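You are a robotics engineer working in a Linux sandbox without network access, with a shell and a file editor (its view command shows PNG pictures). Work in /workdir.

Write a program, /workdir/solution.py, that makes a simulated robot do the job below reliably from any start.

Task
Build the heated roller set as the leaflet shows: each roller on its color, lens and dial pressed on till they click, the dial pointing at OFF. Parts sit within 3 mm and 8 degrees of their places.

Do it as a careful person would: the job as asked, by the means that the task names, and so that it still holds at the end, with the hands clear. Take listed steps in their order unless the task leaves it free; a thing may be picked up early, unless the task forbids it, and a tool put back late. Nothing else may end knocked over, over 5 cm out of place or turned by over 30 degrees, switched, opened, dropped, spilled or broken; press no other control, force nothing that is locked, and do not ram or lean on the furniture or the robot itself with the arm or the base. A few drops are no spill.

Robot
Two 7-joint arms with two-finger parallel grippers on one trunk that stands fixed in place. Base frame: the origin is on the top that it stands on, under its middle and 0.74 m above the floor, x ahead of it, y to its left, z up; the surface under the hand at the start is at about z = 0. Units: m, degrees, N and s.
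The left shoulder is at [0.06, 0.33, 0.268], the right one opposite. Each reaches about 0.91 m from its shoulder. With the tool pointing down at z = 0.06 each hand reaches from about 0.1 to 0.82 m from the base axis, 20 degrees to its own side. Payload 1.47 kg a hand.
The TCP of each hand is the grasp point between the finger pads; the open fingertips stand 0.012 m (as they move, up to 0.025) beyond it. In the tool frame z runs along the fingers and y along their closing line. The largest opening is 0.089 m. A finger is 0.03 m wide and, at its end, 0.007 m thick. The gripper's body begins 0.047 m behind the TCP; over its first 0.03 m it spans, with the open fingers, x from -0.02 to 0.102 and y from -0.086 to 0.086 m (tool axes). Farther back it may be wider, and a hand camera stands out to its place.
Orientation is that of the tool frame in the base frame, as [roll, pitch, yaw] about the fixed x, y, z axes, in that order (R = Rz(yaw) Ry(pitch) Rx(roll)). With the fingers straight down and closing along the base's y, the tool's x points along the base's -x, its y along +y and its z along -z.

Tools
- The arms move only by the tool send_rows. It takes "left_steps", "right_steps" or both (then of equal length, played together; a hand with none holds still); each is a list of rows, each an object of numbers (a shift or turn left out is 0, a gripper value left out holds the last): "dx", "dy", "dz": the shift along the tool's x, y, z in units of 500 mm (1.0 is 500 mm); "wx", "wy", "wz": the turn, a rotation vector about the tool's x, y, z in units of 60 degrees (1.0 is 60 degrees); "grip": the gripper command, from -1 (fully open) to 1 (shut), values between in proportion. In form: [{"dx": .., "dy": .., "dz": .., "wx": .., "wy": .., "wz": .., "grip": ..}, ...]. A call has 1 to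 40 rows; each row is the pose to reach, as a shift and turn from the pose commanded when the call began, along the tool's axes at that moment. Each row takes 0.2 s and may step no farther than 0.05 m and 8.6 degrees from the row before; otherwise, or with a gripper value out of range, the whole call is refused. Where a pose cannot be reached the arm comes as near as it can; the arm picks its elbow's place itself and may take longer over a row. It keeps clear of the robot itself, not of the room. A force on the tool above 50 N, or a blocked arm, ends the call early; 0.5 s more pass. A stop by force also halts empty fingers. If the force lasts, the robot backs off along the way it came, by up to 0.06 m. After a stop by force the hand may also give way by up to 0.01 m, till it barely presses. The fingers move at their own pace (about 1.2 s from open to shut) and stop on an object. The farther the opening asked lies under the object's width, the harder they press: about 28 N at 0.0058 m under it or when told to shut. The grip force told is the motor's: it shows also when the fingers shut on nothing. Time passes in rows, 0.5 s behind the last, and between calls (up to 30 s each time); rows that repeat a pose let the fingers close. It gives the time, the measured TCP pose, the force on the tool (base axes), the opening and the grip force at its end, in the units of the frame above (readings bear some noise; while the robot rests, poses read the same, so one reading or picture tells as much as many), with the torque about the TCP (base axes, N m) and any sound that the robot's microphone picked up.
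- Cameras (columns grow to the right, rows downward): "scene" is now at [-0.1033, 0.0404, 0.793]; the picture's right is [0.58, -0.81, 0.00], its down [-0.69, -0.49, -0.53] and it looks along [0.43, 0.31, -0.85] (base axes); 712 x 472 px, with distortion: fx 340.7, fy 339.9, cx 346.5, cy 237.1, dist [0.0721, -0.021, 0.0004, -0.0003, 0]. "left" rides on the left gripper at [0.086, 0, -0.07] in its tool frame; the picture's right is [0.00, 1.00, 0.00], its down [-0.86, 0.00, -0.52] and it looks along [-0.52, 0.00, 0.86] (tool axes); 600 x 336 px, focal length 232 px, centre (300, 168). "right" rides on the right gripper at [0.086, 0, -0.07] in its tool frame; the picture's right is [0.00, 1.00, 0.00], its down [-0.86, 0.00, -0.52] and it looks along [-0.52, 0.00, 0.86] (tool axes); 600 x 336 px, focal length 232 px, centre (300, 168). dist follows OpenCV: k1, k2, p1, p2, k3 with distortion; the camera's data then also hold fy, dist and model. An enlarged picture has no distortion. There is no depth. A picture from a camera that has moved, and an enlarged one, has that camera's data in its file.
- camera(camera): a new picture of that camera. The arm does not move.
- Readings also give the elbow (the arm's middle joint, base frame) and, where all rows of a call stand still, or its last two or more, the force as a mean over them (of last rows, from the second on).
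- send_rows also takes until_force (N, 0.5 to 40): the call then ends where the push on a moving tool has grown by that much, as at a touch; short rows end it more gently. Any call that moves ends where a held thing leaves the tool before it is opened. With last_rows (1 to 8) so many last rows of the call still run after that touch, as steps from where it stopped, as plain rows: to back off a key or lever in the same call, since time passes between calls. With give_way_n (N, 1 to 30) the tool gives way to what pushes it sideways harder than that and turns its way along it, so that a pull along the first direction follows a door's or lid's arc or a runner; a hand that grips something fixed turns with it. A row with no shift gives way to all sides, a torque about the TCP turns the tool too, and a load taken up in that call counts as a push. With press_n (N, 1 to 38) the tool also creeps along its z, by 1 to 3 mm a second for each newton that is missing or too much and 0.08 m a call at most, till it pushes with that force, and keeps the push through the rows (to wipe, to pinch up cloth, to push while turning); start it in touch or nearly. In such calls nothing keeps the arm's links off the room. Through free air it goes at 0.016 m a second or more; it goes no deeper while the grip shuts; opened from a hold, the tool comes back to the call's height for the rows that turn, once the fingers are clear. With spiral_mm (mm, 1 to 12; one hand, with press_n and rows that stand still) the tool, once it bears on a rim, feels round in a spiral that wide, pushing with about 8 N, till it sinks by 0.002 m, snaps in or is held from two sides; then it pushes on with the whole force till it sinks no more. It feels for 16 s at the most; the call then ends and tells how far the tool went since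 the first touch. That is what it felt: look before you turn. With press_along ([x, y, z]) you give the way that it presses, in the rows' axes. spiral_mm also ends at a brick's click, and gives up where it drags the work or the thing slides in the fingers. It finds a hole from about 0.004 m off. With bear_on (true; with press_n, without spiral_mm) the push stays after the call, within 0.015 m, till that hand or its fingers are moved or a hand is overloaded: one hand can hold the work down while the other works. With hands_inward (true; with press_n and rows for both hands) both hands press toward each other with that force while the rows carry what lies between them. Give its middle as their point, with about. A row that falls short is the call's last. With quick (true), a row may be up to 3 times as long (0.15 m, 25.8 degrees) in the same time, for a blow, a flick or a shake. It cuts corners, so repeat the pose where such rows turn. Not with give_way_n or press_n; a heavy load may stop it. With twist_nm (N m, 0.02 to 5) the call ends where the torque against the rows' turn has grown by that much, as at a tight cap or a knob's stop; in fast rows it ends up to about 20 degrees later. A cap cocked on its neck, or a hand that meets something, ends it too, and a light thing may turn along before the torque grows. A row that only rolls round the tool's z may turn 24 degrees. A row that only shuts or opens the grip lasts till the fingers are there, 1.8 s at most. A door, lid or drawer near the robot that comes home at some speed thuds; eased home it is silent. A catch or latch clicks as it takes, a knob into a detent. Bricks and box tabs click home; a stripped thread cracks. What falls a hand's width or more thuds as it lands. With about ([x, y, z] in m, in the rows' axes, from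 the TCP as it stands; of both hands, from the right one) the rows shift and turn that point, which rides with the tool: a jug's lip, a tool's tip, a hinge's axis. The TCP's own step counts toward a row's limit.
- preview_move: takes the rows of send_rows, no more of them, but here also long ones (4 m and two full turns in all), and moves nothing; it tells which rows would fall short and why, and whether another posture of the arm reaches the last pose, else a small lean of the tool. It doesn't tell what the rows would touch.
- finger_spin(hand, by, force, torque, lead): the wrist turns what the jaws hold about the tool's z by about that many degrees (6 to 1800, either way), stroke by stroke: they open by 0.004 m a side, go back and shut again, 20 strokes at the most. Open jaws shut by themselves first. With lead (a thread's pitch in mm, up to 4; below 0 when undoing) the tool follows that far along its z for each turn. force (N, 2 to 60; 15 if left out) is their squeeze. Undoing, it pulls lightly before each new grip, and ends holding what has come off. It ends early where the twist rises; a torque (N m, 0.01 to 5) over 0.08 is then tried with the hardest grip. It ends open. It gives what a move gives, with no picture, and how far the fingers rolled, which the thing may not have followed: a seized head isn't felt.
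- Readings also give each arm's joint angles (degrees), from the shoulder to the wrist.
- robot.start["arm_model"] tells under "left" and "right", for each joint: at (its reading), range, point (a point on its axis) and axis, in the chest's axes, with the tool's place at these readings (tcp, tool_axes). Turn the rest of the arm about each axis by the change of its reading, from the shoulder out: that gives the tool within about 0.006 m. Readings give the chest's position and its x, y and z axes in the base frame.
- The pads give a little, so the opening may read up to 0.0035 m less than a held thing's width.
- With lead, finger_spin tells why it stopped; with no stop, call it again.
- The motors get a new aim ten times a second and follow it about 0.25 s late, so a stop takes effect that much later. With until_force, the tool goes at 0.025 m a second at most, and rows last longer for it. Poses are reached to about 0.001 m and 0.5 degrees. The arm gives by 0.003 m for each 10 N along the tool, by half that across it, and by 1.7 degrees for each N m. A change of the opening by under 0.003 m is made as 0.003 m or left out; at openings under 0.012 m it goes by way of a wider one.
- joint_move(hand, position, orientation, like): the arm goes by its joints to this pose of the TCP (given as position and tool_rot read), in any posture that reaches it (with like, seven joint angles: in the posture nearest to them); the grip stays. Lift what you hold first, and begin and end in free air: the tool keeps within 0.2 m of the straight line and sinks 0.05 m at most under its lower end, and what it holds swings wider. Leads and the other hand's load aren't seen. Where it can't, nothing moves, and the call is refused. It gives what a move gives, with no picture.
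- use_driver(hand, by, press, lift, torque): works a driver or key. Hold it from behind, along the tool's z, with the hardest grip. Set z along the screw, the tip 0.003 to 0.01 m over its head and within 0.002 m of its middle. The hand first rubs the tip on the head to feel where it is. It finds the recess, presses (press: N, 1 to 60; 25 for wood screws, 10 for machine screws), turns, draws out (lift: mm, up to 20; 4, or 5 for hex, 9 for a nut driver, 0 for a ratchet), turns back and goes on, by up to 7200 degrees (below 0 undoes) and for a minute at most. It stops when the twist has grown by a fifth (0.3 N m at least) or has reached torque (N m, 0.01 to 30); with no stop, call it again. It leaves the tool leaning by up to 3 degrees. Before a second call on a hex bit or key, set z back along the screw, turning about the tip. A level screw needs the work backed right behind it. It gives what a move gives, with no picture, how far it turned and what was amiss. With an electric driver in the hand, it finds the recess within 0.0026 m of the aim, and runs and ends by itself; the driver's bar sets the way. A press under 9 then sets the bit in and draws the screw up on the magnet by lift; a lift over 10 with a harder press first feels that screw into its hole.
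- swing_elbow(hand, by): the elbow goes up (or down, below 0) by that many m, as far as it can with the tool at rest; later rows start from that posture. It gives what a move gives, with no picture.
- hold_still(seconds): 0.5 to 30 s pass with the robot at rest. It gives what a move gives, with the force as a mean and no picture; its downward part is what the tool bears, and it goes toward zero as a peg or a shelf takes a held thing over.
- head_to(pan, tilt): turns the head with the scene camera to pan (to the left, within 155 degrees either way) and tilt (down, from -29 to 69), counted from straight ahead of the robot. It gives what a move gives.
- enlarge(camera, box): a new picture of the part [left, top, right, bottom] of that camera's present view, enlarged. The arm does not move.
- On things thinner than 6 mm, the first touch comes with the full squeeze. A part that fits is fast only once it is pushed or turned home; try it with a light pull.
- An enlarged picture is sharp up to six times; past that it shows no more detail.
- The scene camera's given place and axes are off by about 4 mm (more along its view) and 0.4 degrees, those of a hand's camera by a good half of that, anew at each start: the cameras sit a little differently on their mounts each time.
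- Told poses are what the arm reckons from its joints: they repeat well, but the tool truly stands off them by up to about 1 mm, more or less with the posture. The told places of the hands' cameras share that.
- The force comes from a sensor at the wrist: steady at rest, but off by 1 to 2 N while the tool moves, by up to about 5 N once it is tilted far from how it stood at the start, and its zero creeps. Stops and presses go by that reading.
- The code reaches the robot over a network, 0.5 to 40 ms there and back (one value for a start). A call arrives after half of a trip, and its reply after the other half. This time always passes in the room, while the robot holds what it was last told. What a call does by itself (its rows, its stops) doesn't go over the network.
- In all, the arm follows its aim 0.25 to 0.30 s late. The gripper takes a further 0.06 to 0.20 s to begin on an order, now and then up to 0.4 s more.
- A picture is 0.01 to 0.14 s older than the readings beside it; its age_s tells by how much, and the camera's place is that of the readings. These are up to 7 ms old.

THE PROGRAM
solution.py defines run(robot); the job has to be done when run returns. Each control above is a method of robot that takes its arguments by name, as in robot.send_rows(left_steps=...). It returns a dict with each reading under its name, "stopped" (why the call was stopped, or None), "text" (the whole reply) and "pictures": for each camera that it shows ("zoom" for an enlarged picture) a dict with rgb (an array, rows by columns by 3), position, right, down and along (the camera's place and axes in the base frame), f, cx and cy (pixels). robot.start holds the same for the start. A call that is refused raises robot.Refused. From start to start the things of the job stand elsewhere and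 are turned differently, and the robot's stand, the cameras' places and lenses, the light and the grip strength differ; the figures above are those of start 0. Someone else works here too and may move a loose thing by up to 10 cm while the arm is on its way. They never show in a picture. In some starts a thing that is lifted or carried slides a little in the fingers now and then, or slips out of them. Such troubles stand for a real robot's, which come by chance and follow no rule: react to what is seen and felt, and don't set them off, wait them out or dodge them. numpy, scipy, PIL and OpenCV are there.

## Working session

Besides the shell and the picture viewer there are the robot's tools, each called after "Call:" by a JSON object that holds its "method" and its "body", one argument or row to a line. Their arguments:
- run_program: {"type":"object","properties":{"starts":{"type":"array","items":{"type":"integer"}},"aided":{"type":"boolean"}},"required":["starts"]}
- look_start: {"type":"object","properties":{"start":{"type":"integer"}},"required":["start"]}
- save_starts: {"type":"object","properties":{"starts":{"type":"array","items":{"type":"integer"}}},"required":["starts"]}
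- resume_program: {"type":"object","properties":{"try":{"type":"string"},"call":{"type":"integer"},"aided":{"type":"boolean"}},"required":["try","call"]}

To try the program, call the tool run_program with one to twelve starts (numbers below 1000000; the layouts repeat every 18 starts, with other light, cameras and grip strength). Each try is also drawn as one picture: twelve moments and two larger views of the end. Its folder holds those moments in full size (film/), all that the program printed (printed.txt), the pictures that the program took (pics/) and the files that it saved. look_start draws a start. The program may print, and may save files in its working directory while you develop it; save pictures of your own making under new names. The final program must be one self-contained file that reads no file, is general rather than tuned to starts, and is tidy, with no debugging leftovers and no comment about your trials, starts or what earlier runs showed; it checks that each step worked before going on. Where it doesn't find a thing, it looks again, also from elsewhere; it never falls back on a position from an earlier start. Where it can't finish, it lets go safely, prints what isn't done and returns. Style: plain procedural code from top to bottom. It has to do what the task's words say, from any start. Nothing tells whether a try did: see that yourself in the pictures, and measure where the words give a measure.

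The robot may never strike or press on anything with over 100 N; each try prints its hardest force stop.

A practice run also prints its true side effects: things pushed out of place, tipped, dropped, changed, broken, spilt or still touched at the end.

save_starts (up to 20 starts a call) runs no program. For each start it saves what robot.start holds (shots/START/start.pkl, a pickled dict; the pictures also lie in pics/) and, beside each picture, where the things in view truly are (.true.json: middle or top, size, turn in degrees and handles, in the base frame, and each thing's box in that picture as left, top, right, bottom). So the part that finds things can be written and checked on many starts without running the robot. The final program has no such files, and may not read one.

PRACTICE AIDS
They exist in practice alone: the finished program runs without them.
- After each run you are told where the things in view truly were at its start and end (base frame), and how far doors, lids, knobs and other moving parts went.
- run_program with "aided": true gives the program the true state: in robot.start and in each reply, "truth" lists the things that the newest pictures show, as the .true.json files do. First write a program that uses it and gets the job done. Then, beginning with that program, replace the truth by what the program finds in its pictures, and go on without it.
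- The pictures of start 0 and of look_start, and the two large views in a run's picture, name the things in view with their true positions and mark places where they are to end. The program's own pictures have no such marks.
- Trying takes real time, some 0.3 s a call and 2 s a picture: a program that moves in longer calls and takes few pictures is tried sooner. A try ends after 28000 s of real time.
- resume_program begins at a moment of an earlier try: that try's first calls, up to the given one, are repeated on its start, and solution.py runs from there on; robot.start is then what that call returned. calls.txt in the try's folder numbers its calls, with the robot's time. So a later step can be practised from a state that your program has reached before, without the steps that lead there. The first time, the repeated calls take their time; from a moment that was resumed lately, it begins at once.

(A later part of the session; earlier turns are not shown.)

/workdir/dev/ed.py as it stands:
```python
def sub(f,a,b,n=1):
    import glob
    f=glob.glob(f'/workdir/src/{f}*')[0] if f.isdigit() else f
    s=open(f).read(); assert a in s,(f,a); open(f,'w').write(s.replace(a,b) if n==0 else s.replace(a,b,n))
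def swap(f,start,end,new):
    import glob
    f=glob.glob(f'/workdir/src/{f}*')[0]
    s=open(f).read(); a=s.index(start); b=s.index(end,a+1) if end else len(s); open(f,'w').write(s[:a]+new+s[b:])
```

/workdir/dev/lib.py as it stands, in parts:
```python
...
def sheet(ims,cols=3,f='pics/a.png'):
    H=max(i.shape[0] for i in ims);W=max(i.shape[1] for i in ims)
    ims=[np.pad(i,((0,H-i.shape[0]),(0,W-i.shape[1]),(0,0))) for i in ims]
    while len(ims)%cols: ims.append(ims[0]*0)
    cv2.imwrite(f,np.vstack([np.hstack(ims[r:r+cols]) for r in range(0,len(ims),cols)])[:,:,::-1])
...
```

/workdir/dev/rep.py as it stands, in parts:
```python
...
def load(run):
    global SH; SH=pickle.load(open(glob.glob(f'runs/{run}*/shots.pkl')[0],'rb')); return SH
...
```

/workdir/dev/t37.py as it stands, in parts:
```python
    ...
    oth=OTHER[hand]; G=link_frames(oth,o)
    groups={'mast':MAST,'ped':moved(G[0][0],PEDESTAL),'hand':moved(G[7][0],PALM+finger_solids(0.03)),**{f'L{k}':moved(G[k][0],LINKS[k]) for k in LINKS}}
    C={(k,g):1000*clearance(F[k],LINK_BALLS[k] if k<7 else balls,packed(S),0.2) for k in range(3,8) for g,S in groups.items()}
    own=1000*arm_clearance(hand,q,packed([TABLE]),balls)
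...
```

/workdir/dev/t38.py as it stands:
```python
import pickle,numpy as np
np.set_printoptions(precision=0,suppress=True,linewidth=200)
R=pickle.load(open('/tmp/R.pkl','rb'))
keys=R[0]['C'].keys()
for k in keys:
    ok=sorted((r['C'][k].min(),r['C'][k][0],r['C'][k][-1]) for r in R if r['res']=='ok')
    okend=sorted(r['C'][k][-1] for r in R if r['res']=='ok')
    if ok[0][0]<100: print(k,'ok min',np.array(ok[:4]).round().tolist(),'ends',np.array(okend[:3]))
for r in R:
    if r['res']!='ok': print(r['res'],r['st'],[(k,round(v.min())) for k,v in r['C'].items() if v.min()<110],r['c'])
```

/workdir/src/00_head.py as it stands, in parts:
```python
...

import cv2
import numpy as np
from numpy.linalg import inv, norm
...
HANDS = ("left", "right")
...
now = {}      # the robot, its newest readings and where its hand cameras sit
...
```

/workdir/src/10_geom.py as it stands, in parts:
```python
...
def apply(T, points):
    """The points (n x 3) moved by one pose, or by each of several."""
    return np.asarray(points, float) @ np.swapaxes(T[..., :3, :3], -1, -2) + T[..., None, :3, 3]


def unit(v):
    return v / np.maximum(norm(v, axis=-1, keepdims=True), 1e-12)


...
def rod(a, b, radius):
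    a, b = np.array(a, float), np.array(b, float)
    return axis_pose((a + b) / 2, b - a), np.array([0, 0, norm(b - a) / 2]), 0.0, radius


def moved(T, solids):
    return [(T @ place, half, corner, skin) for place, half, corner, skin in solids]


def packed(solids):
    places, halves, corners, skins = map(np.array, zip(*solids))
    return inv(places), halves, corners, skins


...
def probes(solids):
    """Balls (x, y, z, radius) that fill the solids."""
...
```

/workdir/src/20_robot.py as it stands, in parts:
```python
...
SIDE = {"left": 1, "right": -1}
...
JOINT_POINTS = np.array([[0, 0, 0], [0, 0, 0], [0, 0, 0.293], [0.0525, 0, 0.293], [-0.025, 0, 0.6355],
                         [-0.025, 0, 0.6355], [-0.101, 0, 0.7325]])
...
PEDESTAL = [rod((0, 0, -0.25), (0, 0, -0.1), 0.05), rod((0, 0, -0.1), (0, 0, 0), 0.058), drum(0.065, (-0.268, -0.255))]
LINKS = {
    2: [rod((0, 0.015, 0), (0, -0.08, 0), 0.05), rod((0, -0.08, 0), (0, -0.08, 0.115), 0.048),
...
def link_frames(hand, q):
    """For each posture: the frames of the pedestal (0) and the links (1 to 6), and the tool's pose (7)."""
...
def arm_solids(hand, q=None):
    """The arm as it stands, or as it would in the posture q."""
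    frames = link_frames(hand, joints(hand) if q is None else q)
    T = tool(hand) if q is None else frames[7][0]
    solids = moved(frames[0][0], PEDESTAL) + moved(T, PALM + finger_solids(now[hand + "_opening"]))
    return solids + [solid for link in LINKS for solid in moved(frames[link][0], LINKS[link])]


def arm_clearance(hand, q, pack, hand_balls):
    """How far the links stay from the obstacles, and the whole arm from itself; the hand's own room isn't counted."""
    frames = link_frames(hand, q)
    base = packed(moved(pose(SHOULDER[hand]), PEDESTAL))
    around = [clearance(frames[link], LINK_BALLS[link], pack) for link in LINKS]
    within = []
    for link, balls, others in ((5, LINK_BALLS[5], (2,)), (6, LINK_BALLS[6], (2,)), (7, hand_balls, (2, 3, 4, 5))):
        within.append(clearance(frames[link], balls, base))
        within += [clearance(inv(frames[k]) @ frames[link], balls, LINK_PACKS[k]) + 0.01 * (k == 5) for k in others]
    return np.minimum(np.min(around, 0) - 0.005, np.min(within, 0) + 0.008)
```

```bash
cd /workdir && cat > dev/t39.py <<'EOF'
exec(open('dev/lib.py').read())
np.set_printoptions(precision=0,suppress=True,linewidth=200)
R=pickle.load(open('/tmp/R.pkl','rb'))
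for i,r in enumerate(R):
    if r['res']!='ok' or r['C'][3,'mast'].min()<95 or r['C'][4,'mast'].min()<60 or r['C'][7,'L2'].min()<85 or r['C'][7,'ped'].min()<95:
        F=link_frames(r['hand'],r['b']); P=[1000*apply(F[k][0],[p])[0] for k,p in ((3,JOINT_POINTS[3]),(4,JOINT_POINTS[3]+(0,.07,0)),(5,JOINT_POINTS[4]),(7,(0,0,0)),(7,(0.086,0,-0.07)))]
        print(i,r['res'],r['b'],'elbow',P[0],P[1],'wrist',P[2],'tcp',P[3],'cam',P[4],np.array([r['C'][k][-1] for k in((3,'mast'),(4,'mast'),(7,'L2'),(7,'ped'))]),r['o'][0].round())
EOF
python dev/t39.py
```

```text
17 ok [-42. -56.  33. 137.  17.  69. -99.] elbow [-83. 164. 470.] [-105.  222.  501.] wrist [247. 243. 561.] tcp [399. 333. 372.] cam [392. 231. 414.] [ 86. 130. 200. 200.] -15.0
18 ok [ -41.  -66.   46.  145.    8.   78. -102.] elbow [-106.  137.  422.] [-122.  188.  468.] wrist [235. 183. 491.] tcp [328. 337. 306.] cam [326. 226. 314.] [ 64.  75. 200. 200.] -15.0
19 ok [ -35.  -43.   31.  127.   43.   84. -118.] elbow [-62. 212. 513.] [-75. 276. 537.] wrist [278. 249. 594.] tcp [399. 180. 376.] cam [360. 126. 465.] [136. 181. 200. 200.] -15.0
21 ok [ -56.  -56.   46.  126.   57.  140. -146.] elbow [-34. 123. 461.] [-58. 174. 503.] wrist [293. 194. 569.] tcp [216.  87. 348.] cam [212.  73. 458.] [ 55. 109. 200. 200.] -15.0
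22 ok [ -68.  -48.   49.  128.   56.  103. -146.] elbow [ 22. 134. 489.] [ -7. 184. 528.] wrist [339. 276. 543.] tcp [398. 201. 303.] cam [362. 163. 401.] [ 95. 136. 200. 200.] -15.0
26 ok [-61. -50.  61. 117.  32. 113. -31.] elbow [ -1. 126. 476.] [-12. 177. 523.] wrist [343. 132. 548.] tcp [322. 173. 293.] cam [422. 139. 326.] [ 73. 127. 200. 200.] -15.0
27 ok [-92. -60.  58. 102.  38. 113.  -7.] elbow [112.  91. 437.] [ 74. 119. 489.] wrist [406. 187. 604.] tcp [431. 273. 362.] cam [518. 301. 426.] [123. 130. 200. 200.] -15.0
29 ok [-62. -53.  70.  82.  52.  96.  38.] elbow [ -0. 109. 458.] [ -2. 155. 511.] wrist [259. -64. 621.] tcp [ 387. -108.  401.] cam [450. -79. 487.] [ 57.  74. 200. 200.] -15.0
30 ok [-74. -17.  87.  86.  41. 100.  -1.] elbow [ 88. 237. 549.] [102. 303. 570.] wrist [408. 134. 651.] tcp [433.  19. 422.] cam [527.  17. 480.] [200. 200. 200. 200.] -15.0
34 ok [-21. -13.  88.  95.  65.  94.  23.] elbow [ 19. 258. 554.] [ 82. 285. 570.] wrist [147. -66. 601.] tcp [ -15. -189.  443.] cam [  85. -237.  449.] [200. 140.  54. 132.] -15.0
35 ok [-13. -11.  86. 101.  60. 103.  55.] elbow [ 23. 267. 557.] [ 89. 288. 569.] wrist [124. -68. 573.] tcp [ -63. -120.  404.] cam [  41. -148.  377.] [200. 132.  79. 134.] -15.0
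36 ok [ 5.  9. 18. 96. 59. 60. 56.] elbow [152. 307. 550.] [178. 371. 547.] wrist [478. 175. 543.] tcp [571. -31. 418.] cam [613.  69. 394.] [200. 200. 200. 200.] -15.0
39 ok [47. 24. 26. 77. 17. 98. 78.] elbow [154. 195. 516.] [219. 217. 504.] wrist [ 272. -135.  539.] tcp [ 164. -176.  308.] cam [ 274. -174.  326.] [200. 200.  93.  99.] -15.0
44 REF [66. 17. 21. 87. 21. 96. 56.] elbow [ 97. 200. 533.] [166. 204. 526.] wrist [ 118. -151.  529.] tcp [   0. -152.  299.] cam [  96. -208.  310.] [197. 144.  40.  57.] -15.0
54 REF [ 82.  39.  -8.  66.   3. 106.  67.] elbow [ 97. 109. 464.] [165. 126. 470.] wrist [ 182. -231.  453.] tcp [ 174. -171.  202.] cam [ 265. -214.  248.] [127. 141.  54.  57.] -15.0
60 REF [ 63.  41.  23.  51.  46. 125. 148.] elbow [144. 117. 458.] [211. 127. 440.] wrist [ 218. -217.  537.] tcp [  -5. -175.  415.] cam [  99. -138.  424.] [170. 200.  67.  93.] -15.0
62 REF [ 55.  43.  16.  55.  29. 106. 135.] elbow [183. 127. 448.] [246. 154. 435.] wrist [ 325. -191.  485.] tcp [ 166. -234.  286.] cam [ 247. -164.  317.] [200. 200.  54.  60.] -15.0
72 ok [ 69.  38.   9.  73.  -3. 127. 166.] elbow [130. 120. 467.] [198. 136. 460.] wrist [ 206. -219.  416.] tcp [162. -56. 220.] cam [191. -65. 327.] [161. 179.  89.  94.] -15.0
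73 ok [124.  23. -77.  69.  14. 137. 134.] elbow [ 32. 196. 532.] [ 79. 239. 559.] wrist [191. -77. 686.] tcp [179.   2. 440.] cam [207.  41. 540.] [153. 127. 200. 200.] -15.0
79 ok [148.  43. -94. 123.  25.  32.  42.] elbow [-78. 181. 486.] [-37. 213. 533.] wrist [181. -44. 413.] tcp [ 373. -134.  266.] cam [ 396. -124.  373.] [105.  39. 200. 200.] -15.0
80 ok [143.  39. -99. 117.  41.  47.  52.] elbow [-51. 181. 501.] [-14. 222. 544.] wrist [228. -29. 465.] tcp [ 384. -117.  279.] cam [431. -64. 365.] [108.  75. 200. 200.] -15.0
84 ok [ 108.   55. -140.  139.   20.   96.   91.] elbow [ 26. 113. 469.] [-17. 155. 506.] wrist [291. 336. 527.] tcp [283. 406. 279.] cam [238. 459. 365.] [ 81. 103. 200. 200.] -15.0
85 ok [ 108.   58. -145.  136.   26.  111.   91.] elbow [ 19. 105. 458.] [-29. 143. 492.] wrist [269. 329. 560.] tcp [262. 348. 303.] cam [212. 414. 376.] [ 68.  86. 200. 200.] -15.0
86 ok [  88.   68. -146.  137.   51.  129.  115.] elbow [ 97.  75. 417.] [ 38.  88. 453.] wrist [252. 353. 565.] tcp [307. 292. 320.] cam [217. 331. 372.] [ 76.  78. 200. 200.] -15.0
87 ok [  68.   71. -133.  140.   48.  144.  119.] elbow [193.  98. 398.] [143.  96. 446.] wrist [289. 417. 509.] tcp [288. 298. 280.] cam [211. 328. 353.] [162. 169. 200. 200.] -15.0
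88 ok [ 100.   63. -148.  133.   56.  131.   95.] elbow [ 44.  88. 441.] [-11. 115. 473.] wrist [250. 330. 591.] tcp [313. 229. 362.] cam [247. 316. 384.] [ 66.  68. 200. 200.] -15.0
89 ok [  65.   70. -134.  133.   51.  134.  139.] elbow [206. 108. 402.] [154. 102. 449.] wrist [299. 417. 540.] tcp [320. 358. 290.] cam [250. 347. 375.] [173. 182. 200. 200.] -15.0
90 ok [ 118.   65. -127.  132.   33.   91.  165.] elbow [-21.  86. 418.] [-47. 126. 469.] wrist [305. 174. 515.] tcp [373. 274. 287.] cam [289. 240. 350.] [ 23.  64. 200. 200.] -15.0
91 ok [ 117.   65. -133.  133.   15.  100.  167.] elbow [-17.  90. 426.] [-50. 131. 472.] wrist [291. 212. 540.] tcp [294. 348. 320.] cam [232. 288. 390.] [ 30.  67. 200. 200.] -15.0
92 ok [  90.   72. -117.  135.   22.   94.  166.] elbow [106.  59. 381.] [ 74.  78. 440.] wrist [370. 279. 453.] tcp [304. 431. 255.] cam [272. 348. 321.] [ 96.  99. 200. 200.] -15.0
95 ok [  91.   74. -119.  134.   21.   96.  164.] elbow [ 99.  54. 372.] [ 66.  72. 431.] wrist [368. 262. 461.] tcp [303. 423. 270.] cam [269. 339. 335.] [ 86.  88. 200. 200.] -15.0
96 ok [  72.   79. -139.  143.   20.  119.  149.] elbow [181.  75. 364.] [128.  67. 409.] wrist [265. 381. 516.] tcp [172. 405. 276.] cam [161. 347. 370.] [136. 138. 200. 200.] -15.0
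97 ok [  87.   73. -130.  134.   18.   90.  137.] elbow [113.  62. 385.] [ 67.  75. 436.] wrist [331. 301. 521.] tcp [292. 477. 336.] cam [235. 413. 407.] [ 89.  91. 200. 200.] -15.0
98 ok [  85.   72. -120.  142.   20.   98.  144.] elbow [130.  64. 382.] [ 93.  79. 439.] wrist [342. 337. 446.] tcp [234. 453. 242.] cam [209. 392. 332.] [113. 117. 200. 200.] -15.0
100 ok [  94.   86. -120.  138.   26.   87.  153.] elbow [ 86.  37. 316.] [ 52.  44. 376.] wrist [346. 236. 444.] tcp [326. 438. 284.] cam [268. 358. 335.] [ 51.  53. 200. 200.] -15.0
101 ok [  88.   86. -119.  137.   31.   97.  137.] elbow [115.  41. 314.] [ 81.  44. 375.] wrist [364. 255. 439.] tcp [311. 423. 250.] cam [260. 364. 328.] [ 79.  81. 200. 200.] -15.0
102 ok [  74.   86. -129.  132.   13.  110.  153.] elbow [179.  62. 320.] [136.  53. 374.] wrist [355. 306. 503.] tcp [212. 439. 333.] cam [214. 347. 396.] [131. 134. 200. 200.] -15.0
103 OFF [  82.   86. -132.  123.   29.   81.  154.] elbow [139.  49. 324.] [ 92.  46. 376.] wrist [362. 219. 536.] tcp [394. 451. 427.] cam [323. 366. 439.] [ 89.  91. 200. 200.] -15.0
104 ok [ 100.   67. -130.  119.   15.   85.  160.] elbow [ 58.  71. 415.] [ 17.  99. 464.] wrist [342. 203. 573.] tcp [394. 400. 414.] cam [315. 332. 451.] [ 69.  71. 200. 200.] -15.0
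105 ok [  90.   63. -114.  130.    7.  134.  108.] elbow [106.  78. 419.] [ 78. 107. 476.] wrist [393. 277. 458.] tcp [187. 313. 306.] cam [207. 337. 413.] [111. 124. 200. 200.] -15.0
106 ok [  98.   82. -122.  120.   37.  119.  136.] elbow [ 65.  40. 335.] [ 30.  53. 394.] wrist [364. 128. 497.] tcp [334. 252. 273.] cam [278. 229. 366.] [ 39.  41. 200. 200.] -15.0
107 ok [  87.   93. -129.  124.   13.  139.  149.] elbow [118.  38. 285.] [ 74.  33. 340.] wrist [366. 169. 496.] tcp [209. 271. 319.] cam [214. 196. 399.] [ 61.  63. 200. 200.] -15.0
108 ok [  90.   76. -119.  127.   18.  144.  142.] elbow [106.  53. 365.] [ 73.  68. 425.] wrist [386. 232. 479.] tcp [206. 250. 295.] cam [218. 227. 403.] [ 89.  91. 200. 200.] -15.0
109 ok [  60.   72. -124.  120.   22.  134.  125.] elbow [232. 118. 387.] [189. 114. 442.] wrist [394. 394. 532.] tcp [254. 386. 315.] cam [237. 370. 423.] [187. 200. 200. 200.] -15.0
112 REF [  89.   69. -139.  141.   19.  147.   62.] elbow [ 97.  72. 411.] [ 44.  88. 454.] wrist [275. 351. 529.] tcp [162. 258. 317.] cam [128. 355. 359.] [ 80.  82. 200. 200.] -15.0
113 ok [  96.   84. -100.  138.   30.  112.  128.] elbow [ 82.  36. 306.] [ 71.  44. 374.] wrist [385. 212. 334.] tcp [240. 343. 165.] cam [234. 311. 271.] [ 55.  71. 200. 200.] -15.0
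114 ok [  94.   79. -114.  134.   35.  107.  126.] elbow [ 86.  44. 346.] [ 59.  59. 409.] wrist [376. 223. 431.] tcp [311. 341. 211.] cam [267. 325. 311.] [ 69.  72. 200. 200.] -15.0
115 ok [  86.   81. -122.  125.   45.  114.  127.] elbow [125.  48. 339.] [ 87.  55. 398.] wrist [388. 227. 489.] tcp [367. 320. 249.] cam [303. 308. 338.] [ 92.  94. 200. 200.] -15.0
116 ok [  85.   84. -119.  122.   45.  111.  134.] elbow [131.  47. 326.] [ 97.  51. 387.] wrist [407. 207. 473.] tcp [388. 326. 245.] cam [324. 298. 331.] [ 97.  99. 200. 200.] -15.0
117 ok [  80.   99. -137.  108.   61.  141.  150.] elbow [148.  46. 258.] [ 99.  29. 305.] wrist [383.  79. 517.] tcp [388. 177. 278.] cam [320. 141. 358.] [ 76.  78. 200. 200.] -15.0
118 ok [  66.   52. -105.  108.   80.  146.   77.] elbow [196. 147. 460.] [163. 178. 513.] wrist [473. 356. 510.] tcp [437. 169. 335.] cam [422. 277. 313.] [188. 200. 200. 200.] -15.0
120 ok [ 110.   55. -104.  101.  100.  128.   95.] elbow [ 30.  93. 445.] [ 27. 135. 501.] wrist [365.  18. 520.] tcp [ 279. -156.  349.] cam [322. -55. 330.] [ 64. 109. 199. 200.] -15.0
121 ok [ 111.   49. -107.  104.   88.  137.   86.] elbow [ 31. 117. 473.] [ 28. 165. 524.] wrist [370.  61. 547.] tcp [252. -90. 373.] cam [308.   4. 351.] [ 84. 137. 200. 200.] -15.0
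122 ok [107.  41. -96. 116.  79. 112. 103.] elbow [ 56. 134. 492.] [ 64. 186. 538.] wrist [404. 116. 454.] tcp [341. -43. 261.] cam [341.  67. 266.] [116. 176. 200. 200.] -15.0
123 REF [138.  45. -91. 105.  71.  98. 148.] elbow [-59. 152. 474.] [-23. 185. 524.] wrist [186. -99. 465.] tcp [ 122. -186.  231.] cam [124. -95. 294.] [77. 25. 67. 66.] -15.0
124 ok [140.  33. -87. 106.  64.  91. 100.] elbow [-32. 185. 511.] [ 15. 219. 550.] wrist [191. -86. 483.] tcp [ 119. -184.  255.] cam [187. -99. 278.] [116.  71.  71.  72.] -15.0
125 ok [137.  26. -93. 113.  40. 103.  81.] elbow [  5. 206. 533.] [ 48. 252. 563.] wrist [275. -14. 486.] tcp [192. -26. 242.] cam [279.  33. 275.] [150. 145. 200. 200.] -15.0
216 ok [ -4. -61.  77. 149.  11.  90.  73.] elbow [-187.  263.  420.] [-155.  280.  480.] wrist [ 76.  44. 342.] tcp [189. 208. 178.] cam [238. 174. 272.] [200.  55. 200. 200.] 44.0
217 ok [-12. -66.  71. 151.  17.  93.  65.] elbow [-185.  226.  402.] [-164.  255.  463.] wrist [127.  70. 367.] tcp [201. 232. 181.] cam [260. 223. 274.] [179.  52. 200. 200.] 44.0
218 ok [ 16. -68.  66. 162.  -9.  84. 106.] elbow [-206.  356.  399.] [-175.  376.  458.] wrist [ 42. 112. 352.] tcp [231. 254. 249.] cam [207. 228. 354.] [200. 141. 200. 200.] 44.0
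223 REF [ 28. -74.  67. 158.   8.  98.  67.] elbow [-206.  416.  370.] [-177.  432.  432.] wrist [-27. 114. 363.] tcp [144. 238. 214.] cam [175. 191. 309.] [200. 189. 200. 200.] 44.0
225 ok [-38. -68.  59. 159.  63.  72.  60.] elbow [-120.  133.  401.] [-124.  175.  456.] wrist [226. 191. 386.] tcp [340. 198. 155.] cam [340. 290. 218.] [ 66.  63. 200. 200.] 44.0
226 ok [ 22. -69.  45. 157.  -1.  87.  24.] elbow [-195.  394.  408.] [-160.  433.  454.] wrist [ 45. 140. 439.] tcp [205. 223. 253.] cam [253. 153. 325.] [200. 181. 200. 200.] 44.0
```

```bash
cd /workdir && cat > /tmp/a.py <<'EOF'
exec(open('dev/lib.py').read())
ims=[]
for s,cam in ((2,'scene'),(4,'scene'),(9,'scene'),(14,'scene')):
    S=pickle.load(open(f'shots/{s}/start.pkl','rb')); now.update(S); c=S['pictures'][cam]
    im=c['rgb'].copy(); R=np.array([c['right'],c['down'],c['along']]); K=np.array([[c['f'],0,c['cx']],[0,c.get('fy',c['f']),c['cy']],[0,0,1]])
    for h,col in (('left',(255,0,0)),('right',(0,0,255))):
        for sol in arm_solids(h):
            B=probes([sol]); d=unit(np.random.default_rng(0).normal(size=(200,3))); P=(B[:,None,:3]+B[:,3,None,None]*d).reshape(-1,3)
            P=(P-c['position'])@R.T; P=P[(P[:,2]>0.05)&(norm(P[:,:2],axis=1)<1.6*P[:,2])]
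            if len(P)>3:
                uv=cv2.projectPoints(P,np.zeros(3),np.zeros(3),K,np.array(c['dist']))[0][:,0]
                cv2.polylines(im,[cv2.convexHull(uv.astype(np.int32))],True,col,1)
    ims.append(im)
sheet(ims,2)
EOF
python /tmp/a.py
```

```text
(no output)
```

View /workdir/pics/a.png

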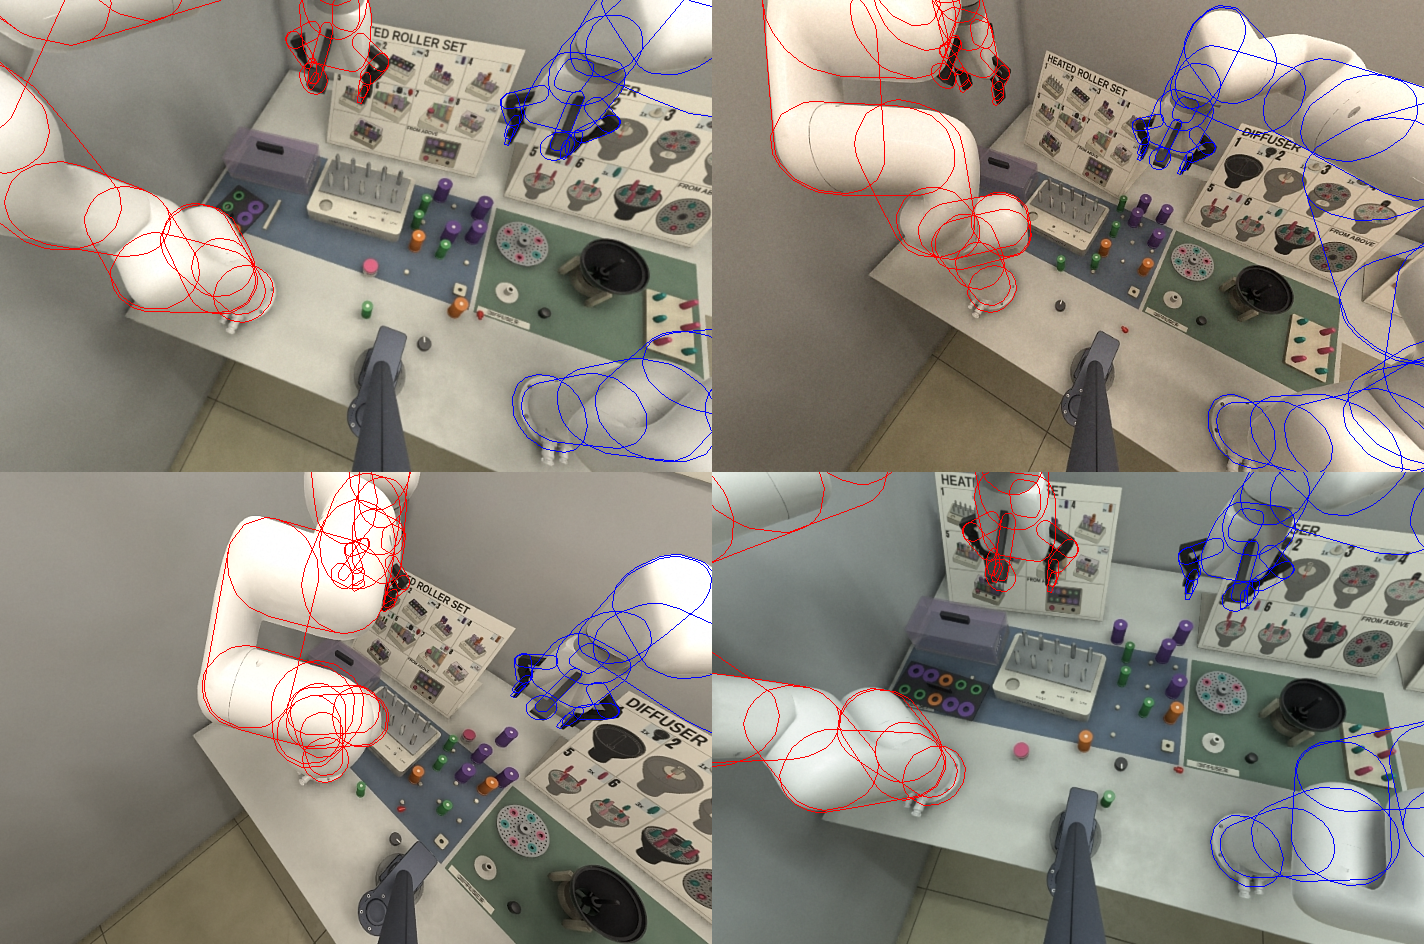

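```bash
cd /workdir && python - <<'EOF'
exec(open('dev/ed.py').read())
swap('20','LINKS = {','MAST =','''LEFT_LINKS = {  # (radius, corner points) for each link; the right arm is its mirror image
    2: (0.048, [(0, 0.015, 0), (0, -0.08, 0), (0, -0.08, 0.115), (0, 0, 0.125), (0, 0, 0.2)]),
    3: (0.048, [(0, 0, 0.2), (0.0525, -0.005, 0.293), (0.0525, 0.07, 0.293)]),
    4: (0.044, [(0.0525, 0.07, 0.293), (-0.025, 0.07, 0.385), (-0.025, 0, 0.39), (-0.025, 0, 0.46)]),
    5: (0.041, [(-0.025, 0, 0.46), (-0.025, 0, 0.51), (-0.02, 0.03, 0.55), (-0.025, 0.055, 0.6355)]),
    6: (0.042, [(-0.025, 0, 0.6355), (-0.101, 0, 0.63), (-0.101, 0, 0.7)]),
}
LINKS = {hand: {link: [rod(a, b, radius) for a, b in pairwise(np.array(points) * (1, SIDE[hand], 1))]
                for link, (radius, points) in LEFT_LINKS.items()} for hand in HANDS}
LINK_BALLS = {(hand, link): probes(LINKS[hand][link]) for hand in HANDS for link in LEFT_LINKS}
LINK_PACKS = {(hand, link): packed(LINKS[hand][link]) for hand in HANDS for link in LEFT_LINKS}
''')
sub('20','for link in LINKS for solid in moved(frames[link][0], LINKS[link])]','for link in LEFT_LINKS for solid in moved(frames[link][0], LINKS[hand][link])]')
sub('20','LINK_BALLS[link], pack) for link in LINKS]','LINK_BALLS[hand, link], pack) for link in LEFT_LINKS]')
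sub('20','((5, LINK_BALLS[5], (2,)), (6, LINK_BALLS[6], (2,)),','((5, LINK_BALLS[hand, 5], (2,)), (6, LINK_BALLS[hand, 6], (2,)),')
sub('20','LINK_PACKS[k]','LINK_PACKS[hand, k]')
sub('00','import cv2\n','from itertools import pairwise\n\nimport cv2\n')
sub('dev/t37.py',"moved(G[k][0],LINKS[k]) for k in LINKS","moved(G[k][0],LINKS[oth][k]) for k in LEFT_LINKS")
sub('dev/t37.py',"LINK_BALLS[k]","LINK_BALLS[hand,k]")
EOF
python --version; python /tmp/a.py; python dev/t37.py 024 | cut -c1-150; python dev/t38.py | grep "ok min" | cut -c1-110 | awk '{print}' | grep -vE "\[\[([6-9][0-9])"
```

```text
Python 3.13.15
REF (7, 'L2') min -43 ends 86 -43 own 35 [ 58.  19.  14.  91.   7. 110.  46.] [66. 17. 21. 87. 21. 96. 56.]
REF (7, 'L2') min 6 ends 199 6 own 35 [ 62.  31. -17.  71. -13. 114.  53.] [ 82.  39.  -8.  66.   3. 106.  67.]
REF (7, 'L2') min 6 ends 128 6 own 35 [107.  38. -95. 116.  78. 110. 103.] [138.  45. -91. 105.  71.  98. 148.]
REF (7, 'L2') min 8 ends 200 8 own 35 [ 31.  34.   7.  60.  44. 142. 156.] [ 55.  43.  16.  55.  29. 106. 135.]
REF (7, 'L2') min 8 ends 58 8 own 35 [ 58.  37.   6.  55.  49. 132. 132.] [ 63.  41.  23.  51.  46. 125. 148.]
REF (6, 'mast') min 25 ends 25 36 own 19 [ 34. -76.  67. 162.  16.  82.  75.] [ 28. -74.  67. 158.   8.  98.  67.]
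REF (3, 'mast') min 77 ends 118 77 own 34 [  85.   70. -106.  135.   20.  126.  126.] [  89.   69. -139.  141.   19.  147.   62.]
OFF (3, 'mast') min 86 ends 110 86 own 35 [  80.   80. -129.  133.   10.  108.  160.] [  82.   86. -132.  123.   29.   81.  154.]
255
(3, 'mast') ok min [[21.0, 21.0, 32.0], [25.0, 178.0, 25.0], [27.0, 27.0, 94.0], [36.0, 112.0, 36.0]] ends [25
(4, 'mast') ok min [[37.0, 37.0, 74.0], [38.0, 74.0, 38.0], [40.0, 121.0, 40.0], [41.0, 41.0, 62.0]] ends [38.
(5, 'mast') ok min [[40.0, 51.0, 40.0], [42.0, 42.0, 54.0], [51.0, 89.0, 51.0], [57.0, 57.0, 105.0]] ends [40.
(5, 'hand') ok min [[24.0, 24.0, 66.0], [25.0, 41.0, 25.0], [42.0, 121.0, 42.0], [66.0, 66.0, 154.0]] ends [25
(6, 'mast') ok min [[22.0, 22.0, 34.0], [23.0, 88.0, 23.0], [24.0, 99.0, 24.0], [25.0, 25.0, 200.0]] ends [23.
(6, 'hand') ok min [[21.0, 48.0, 33.0], [23.0, 23.0, 50.0], [24.0, 66.0, 24.0], [24.0, 24.0, 115.0]] ends [24.
(6, 'L2') ok min [[22.0, 78.0, 22.0], [23.0, 23.0, 200.0], [47.0, 160.0, 47.0], [47.0, 47.0, 160.0]] ends [22.
(6, 'L4') ok min [[59.0, 102.0, 59.0], [61.0, 61.0, 128.0], [79.0, 79.0, 194.0], [80.0, 106.0, 80.0]] ends [ 5
(6, 'L5') ok min [[49.0, 85.0, 49.0], [51.0, 51.0, 118.0], [82.0, 94.0, 82.0], [82.0, 82.0, 174.0]] ends [49. 
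(6, 'L6') ok min [[48.0, 49.0, 49.0], [49.0, 49.0, 200.0], [49.0, 200.0, 49.0], [53.0, 185.0, 57.0]] ends [49.
(7, 'mast') ok min [[15.0, 42.0, 15.0], [16.0, 16.0, 39.0], [30.0, 30.0, 200.0], [31.0, 167.0, 31.0]] ends [15
(7, 'hand') ok min [[13.0, 13.0, 88.0], [13.0, 200.0, 13.0], [15.0, 15.0, 78.0], [15.0, 28.0, 16.0]] ends [13.
(7, 'L2') ok min [[14.0, 200.0, 14.0], [15.0, 15.0, 171.0], [25.0, 180.0, 28.0], [28.0, 28.0, 37.0]] ends [14.
(7, 'L3') ok min [[47.0, 200.0, 47.0], [47.0, 47.0, 70.0], [69.0, 69.0, 200.0], [121.0, 121.0, 132.0]] ends [ 
```

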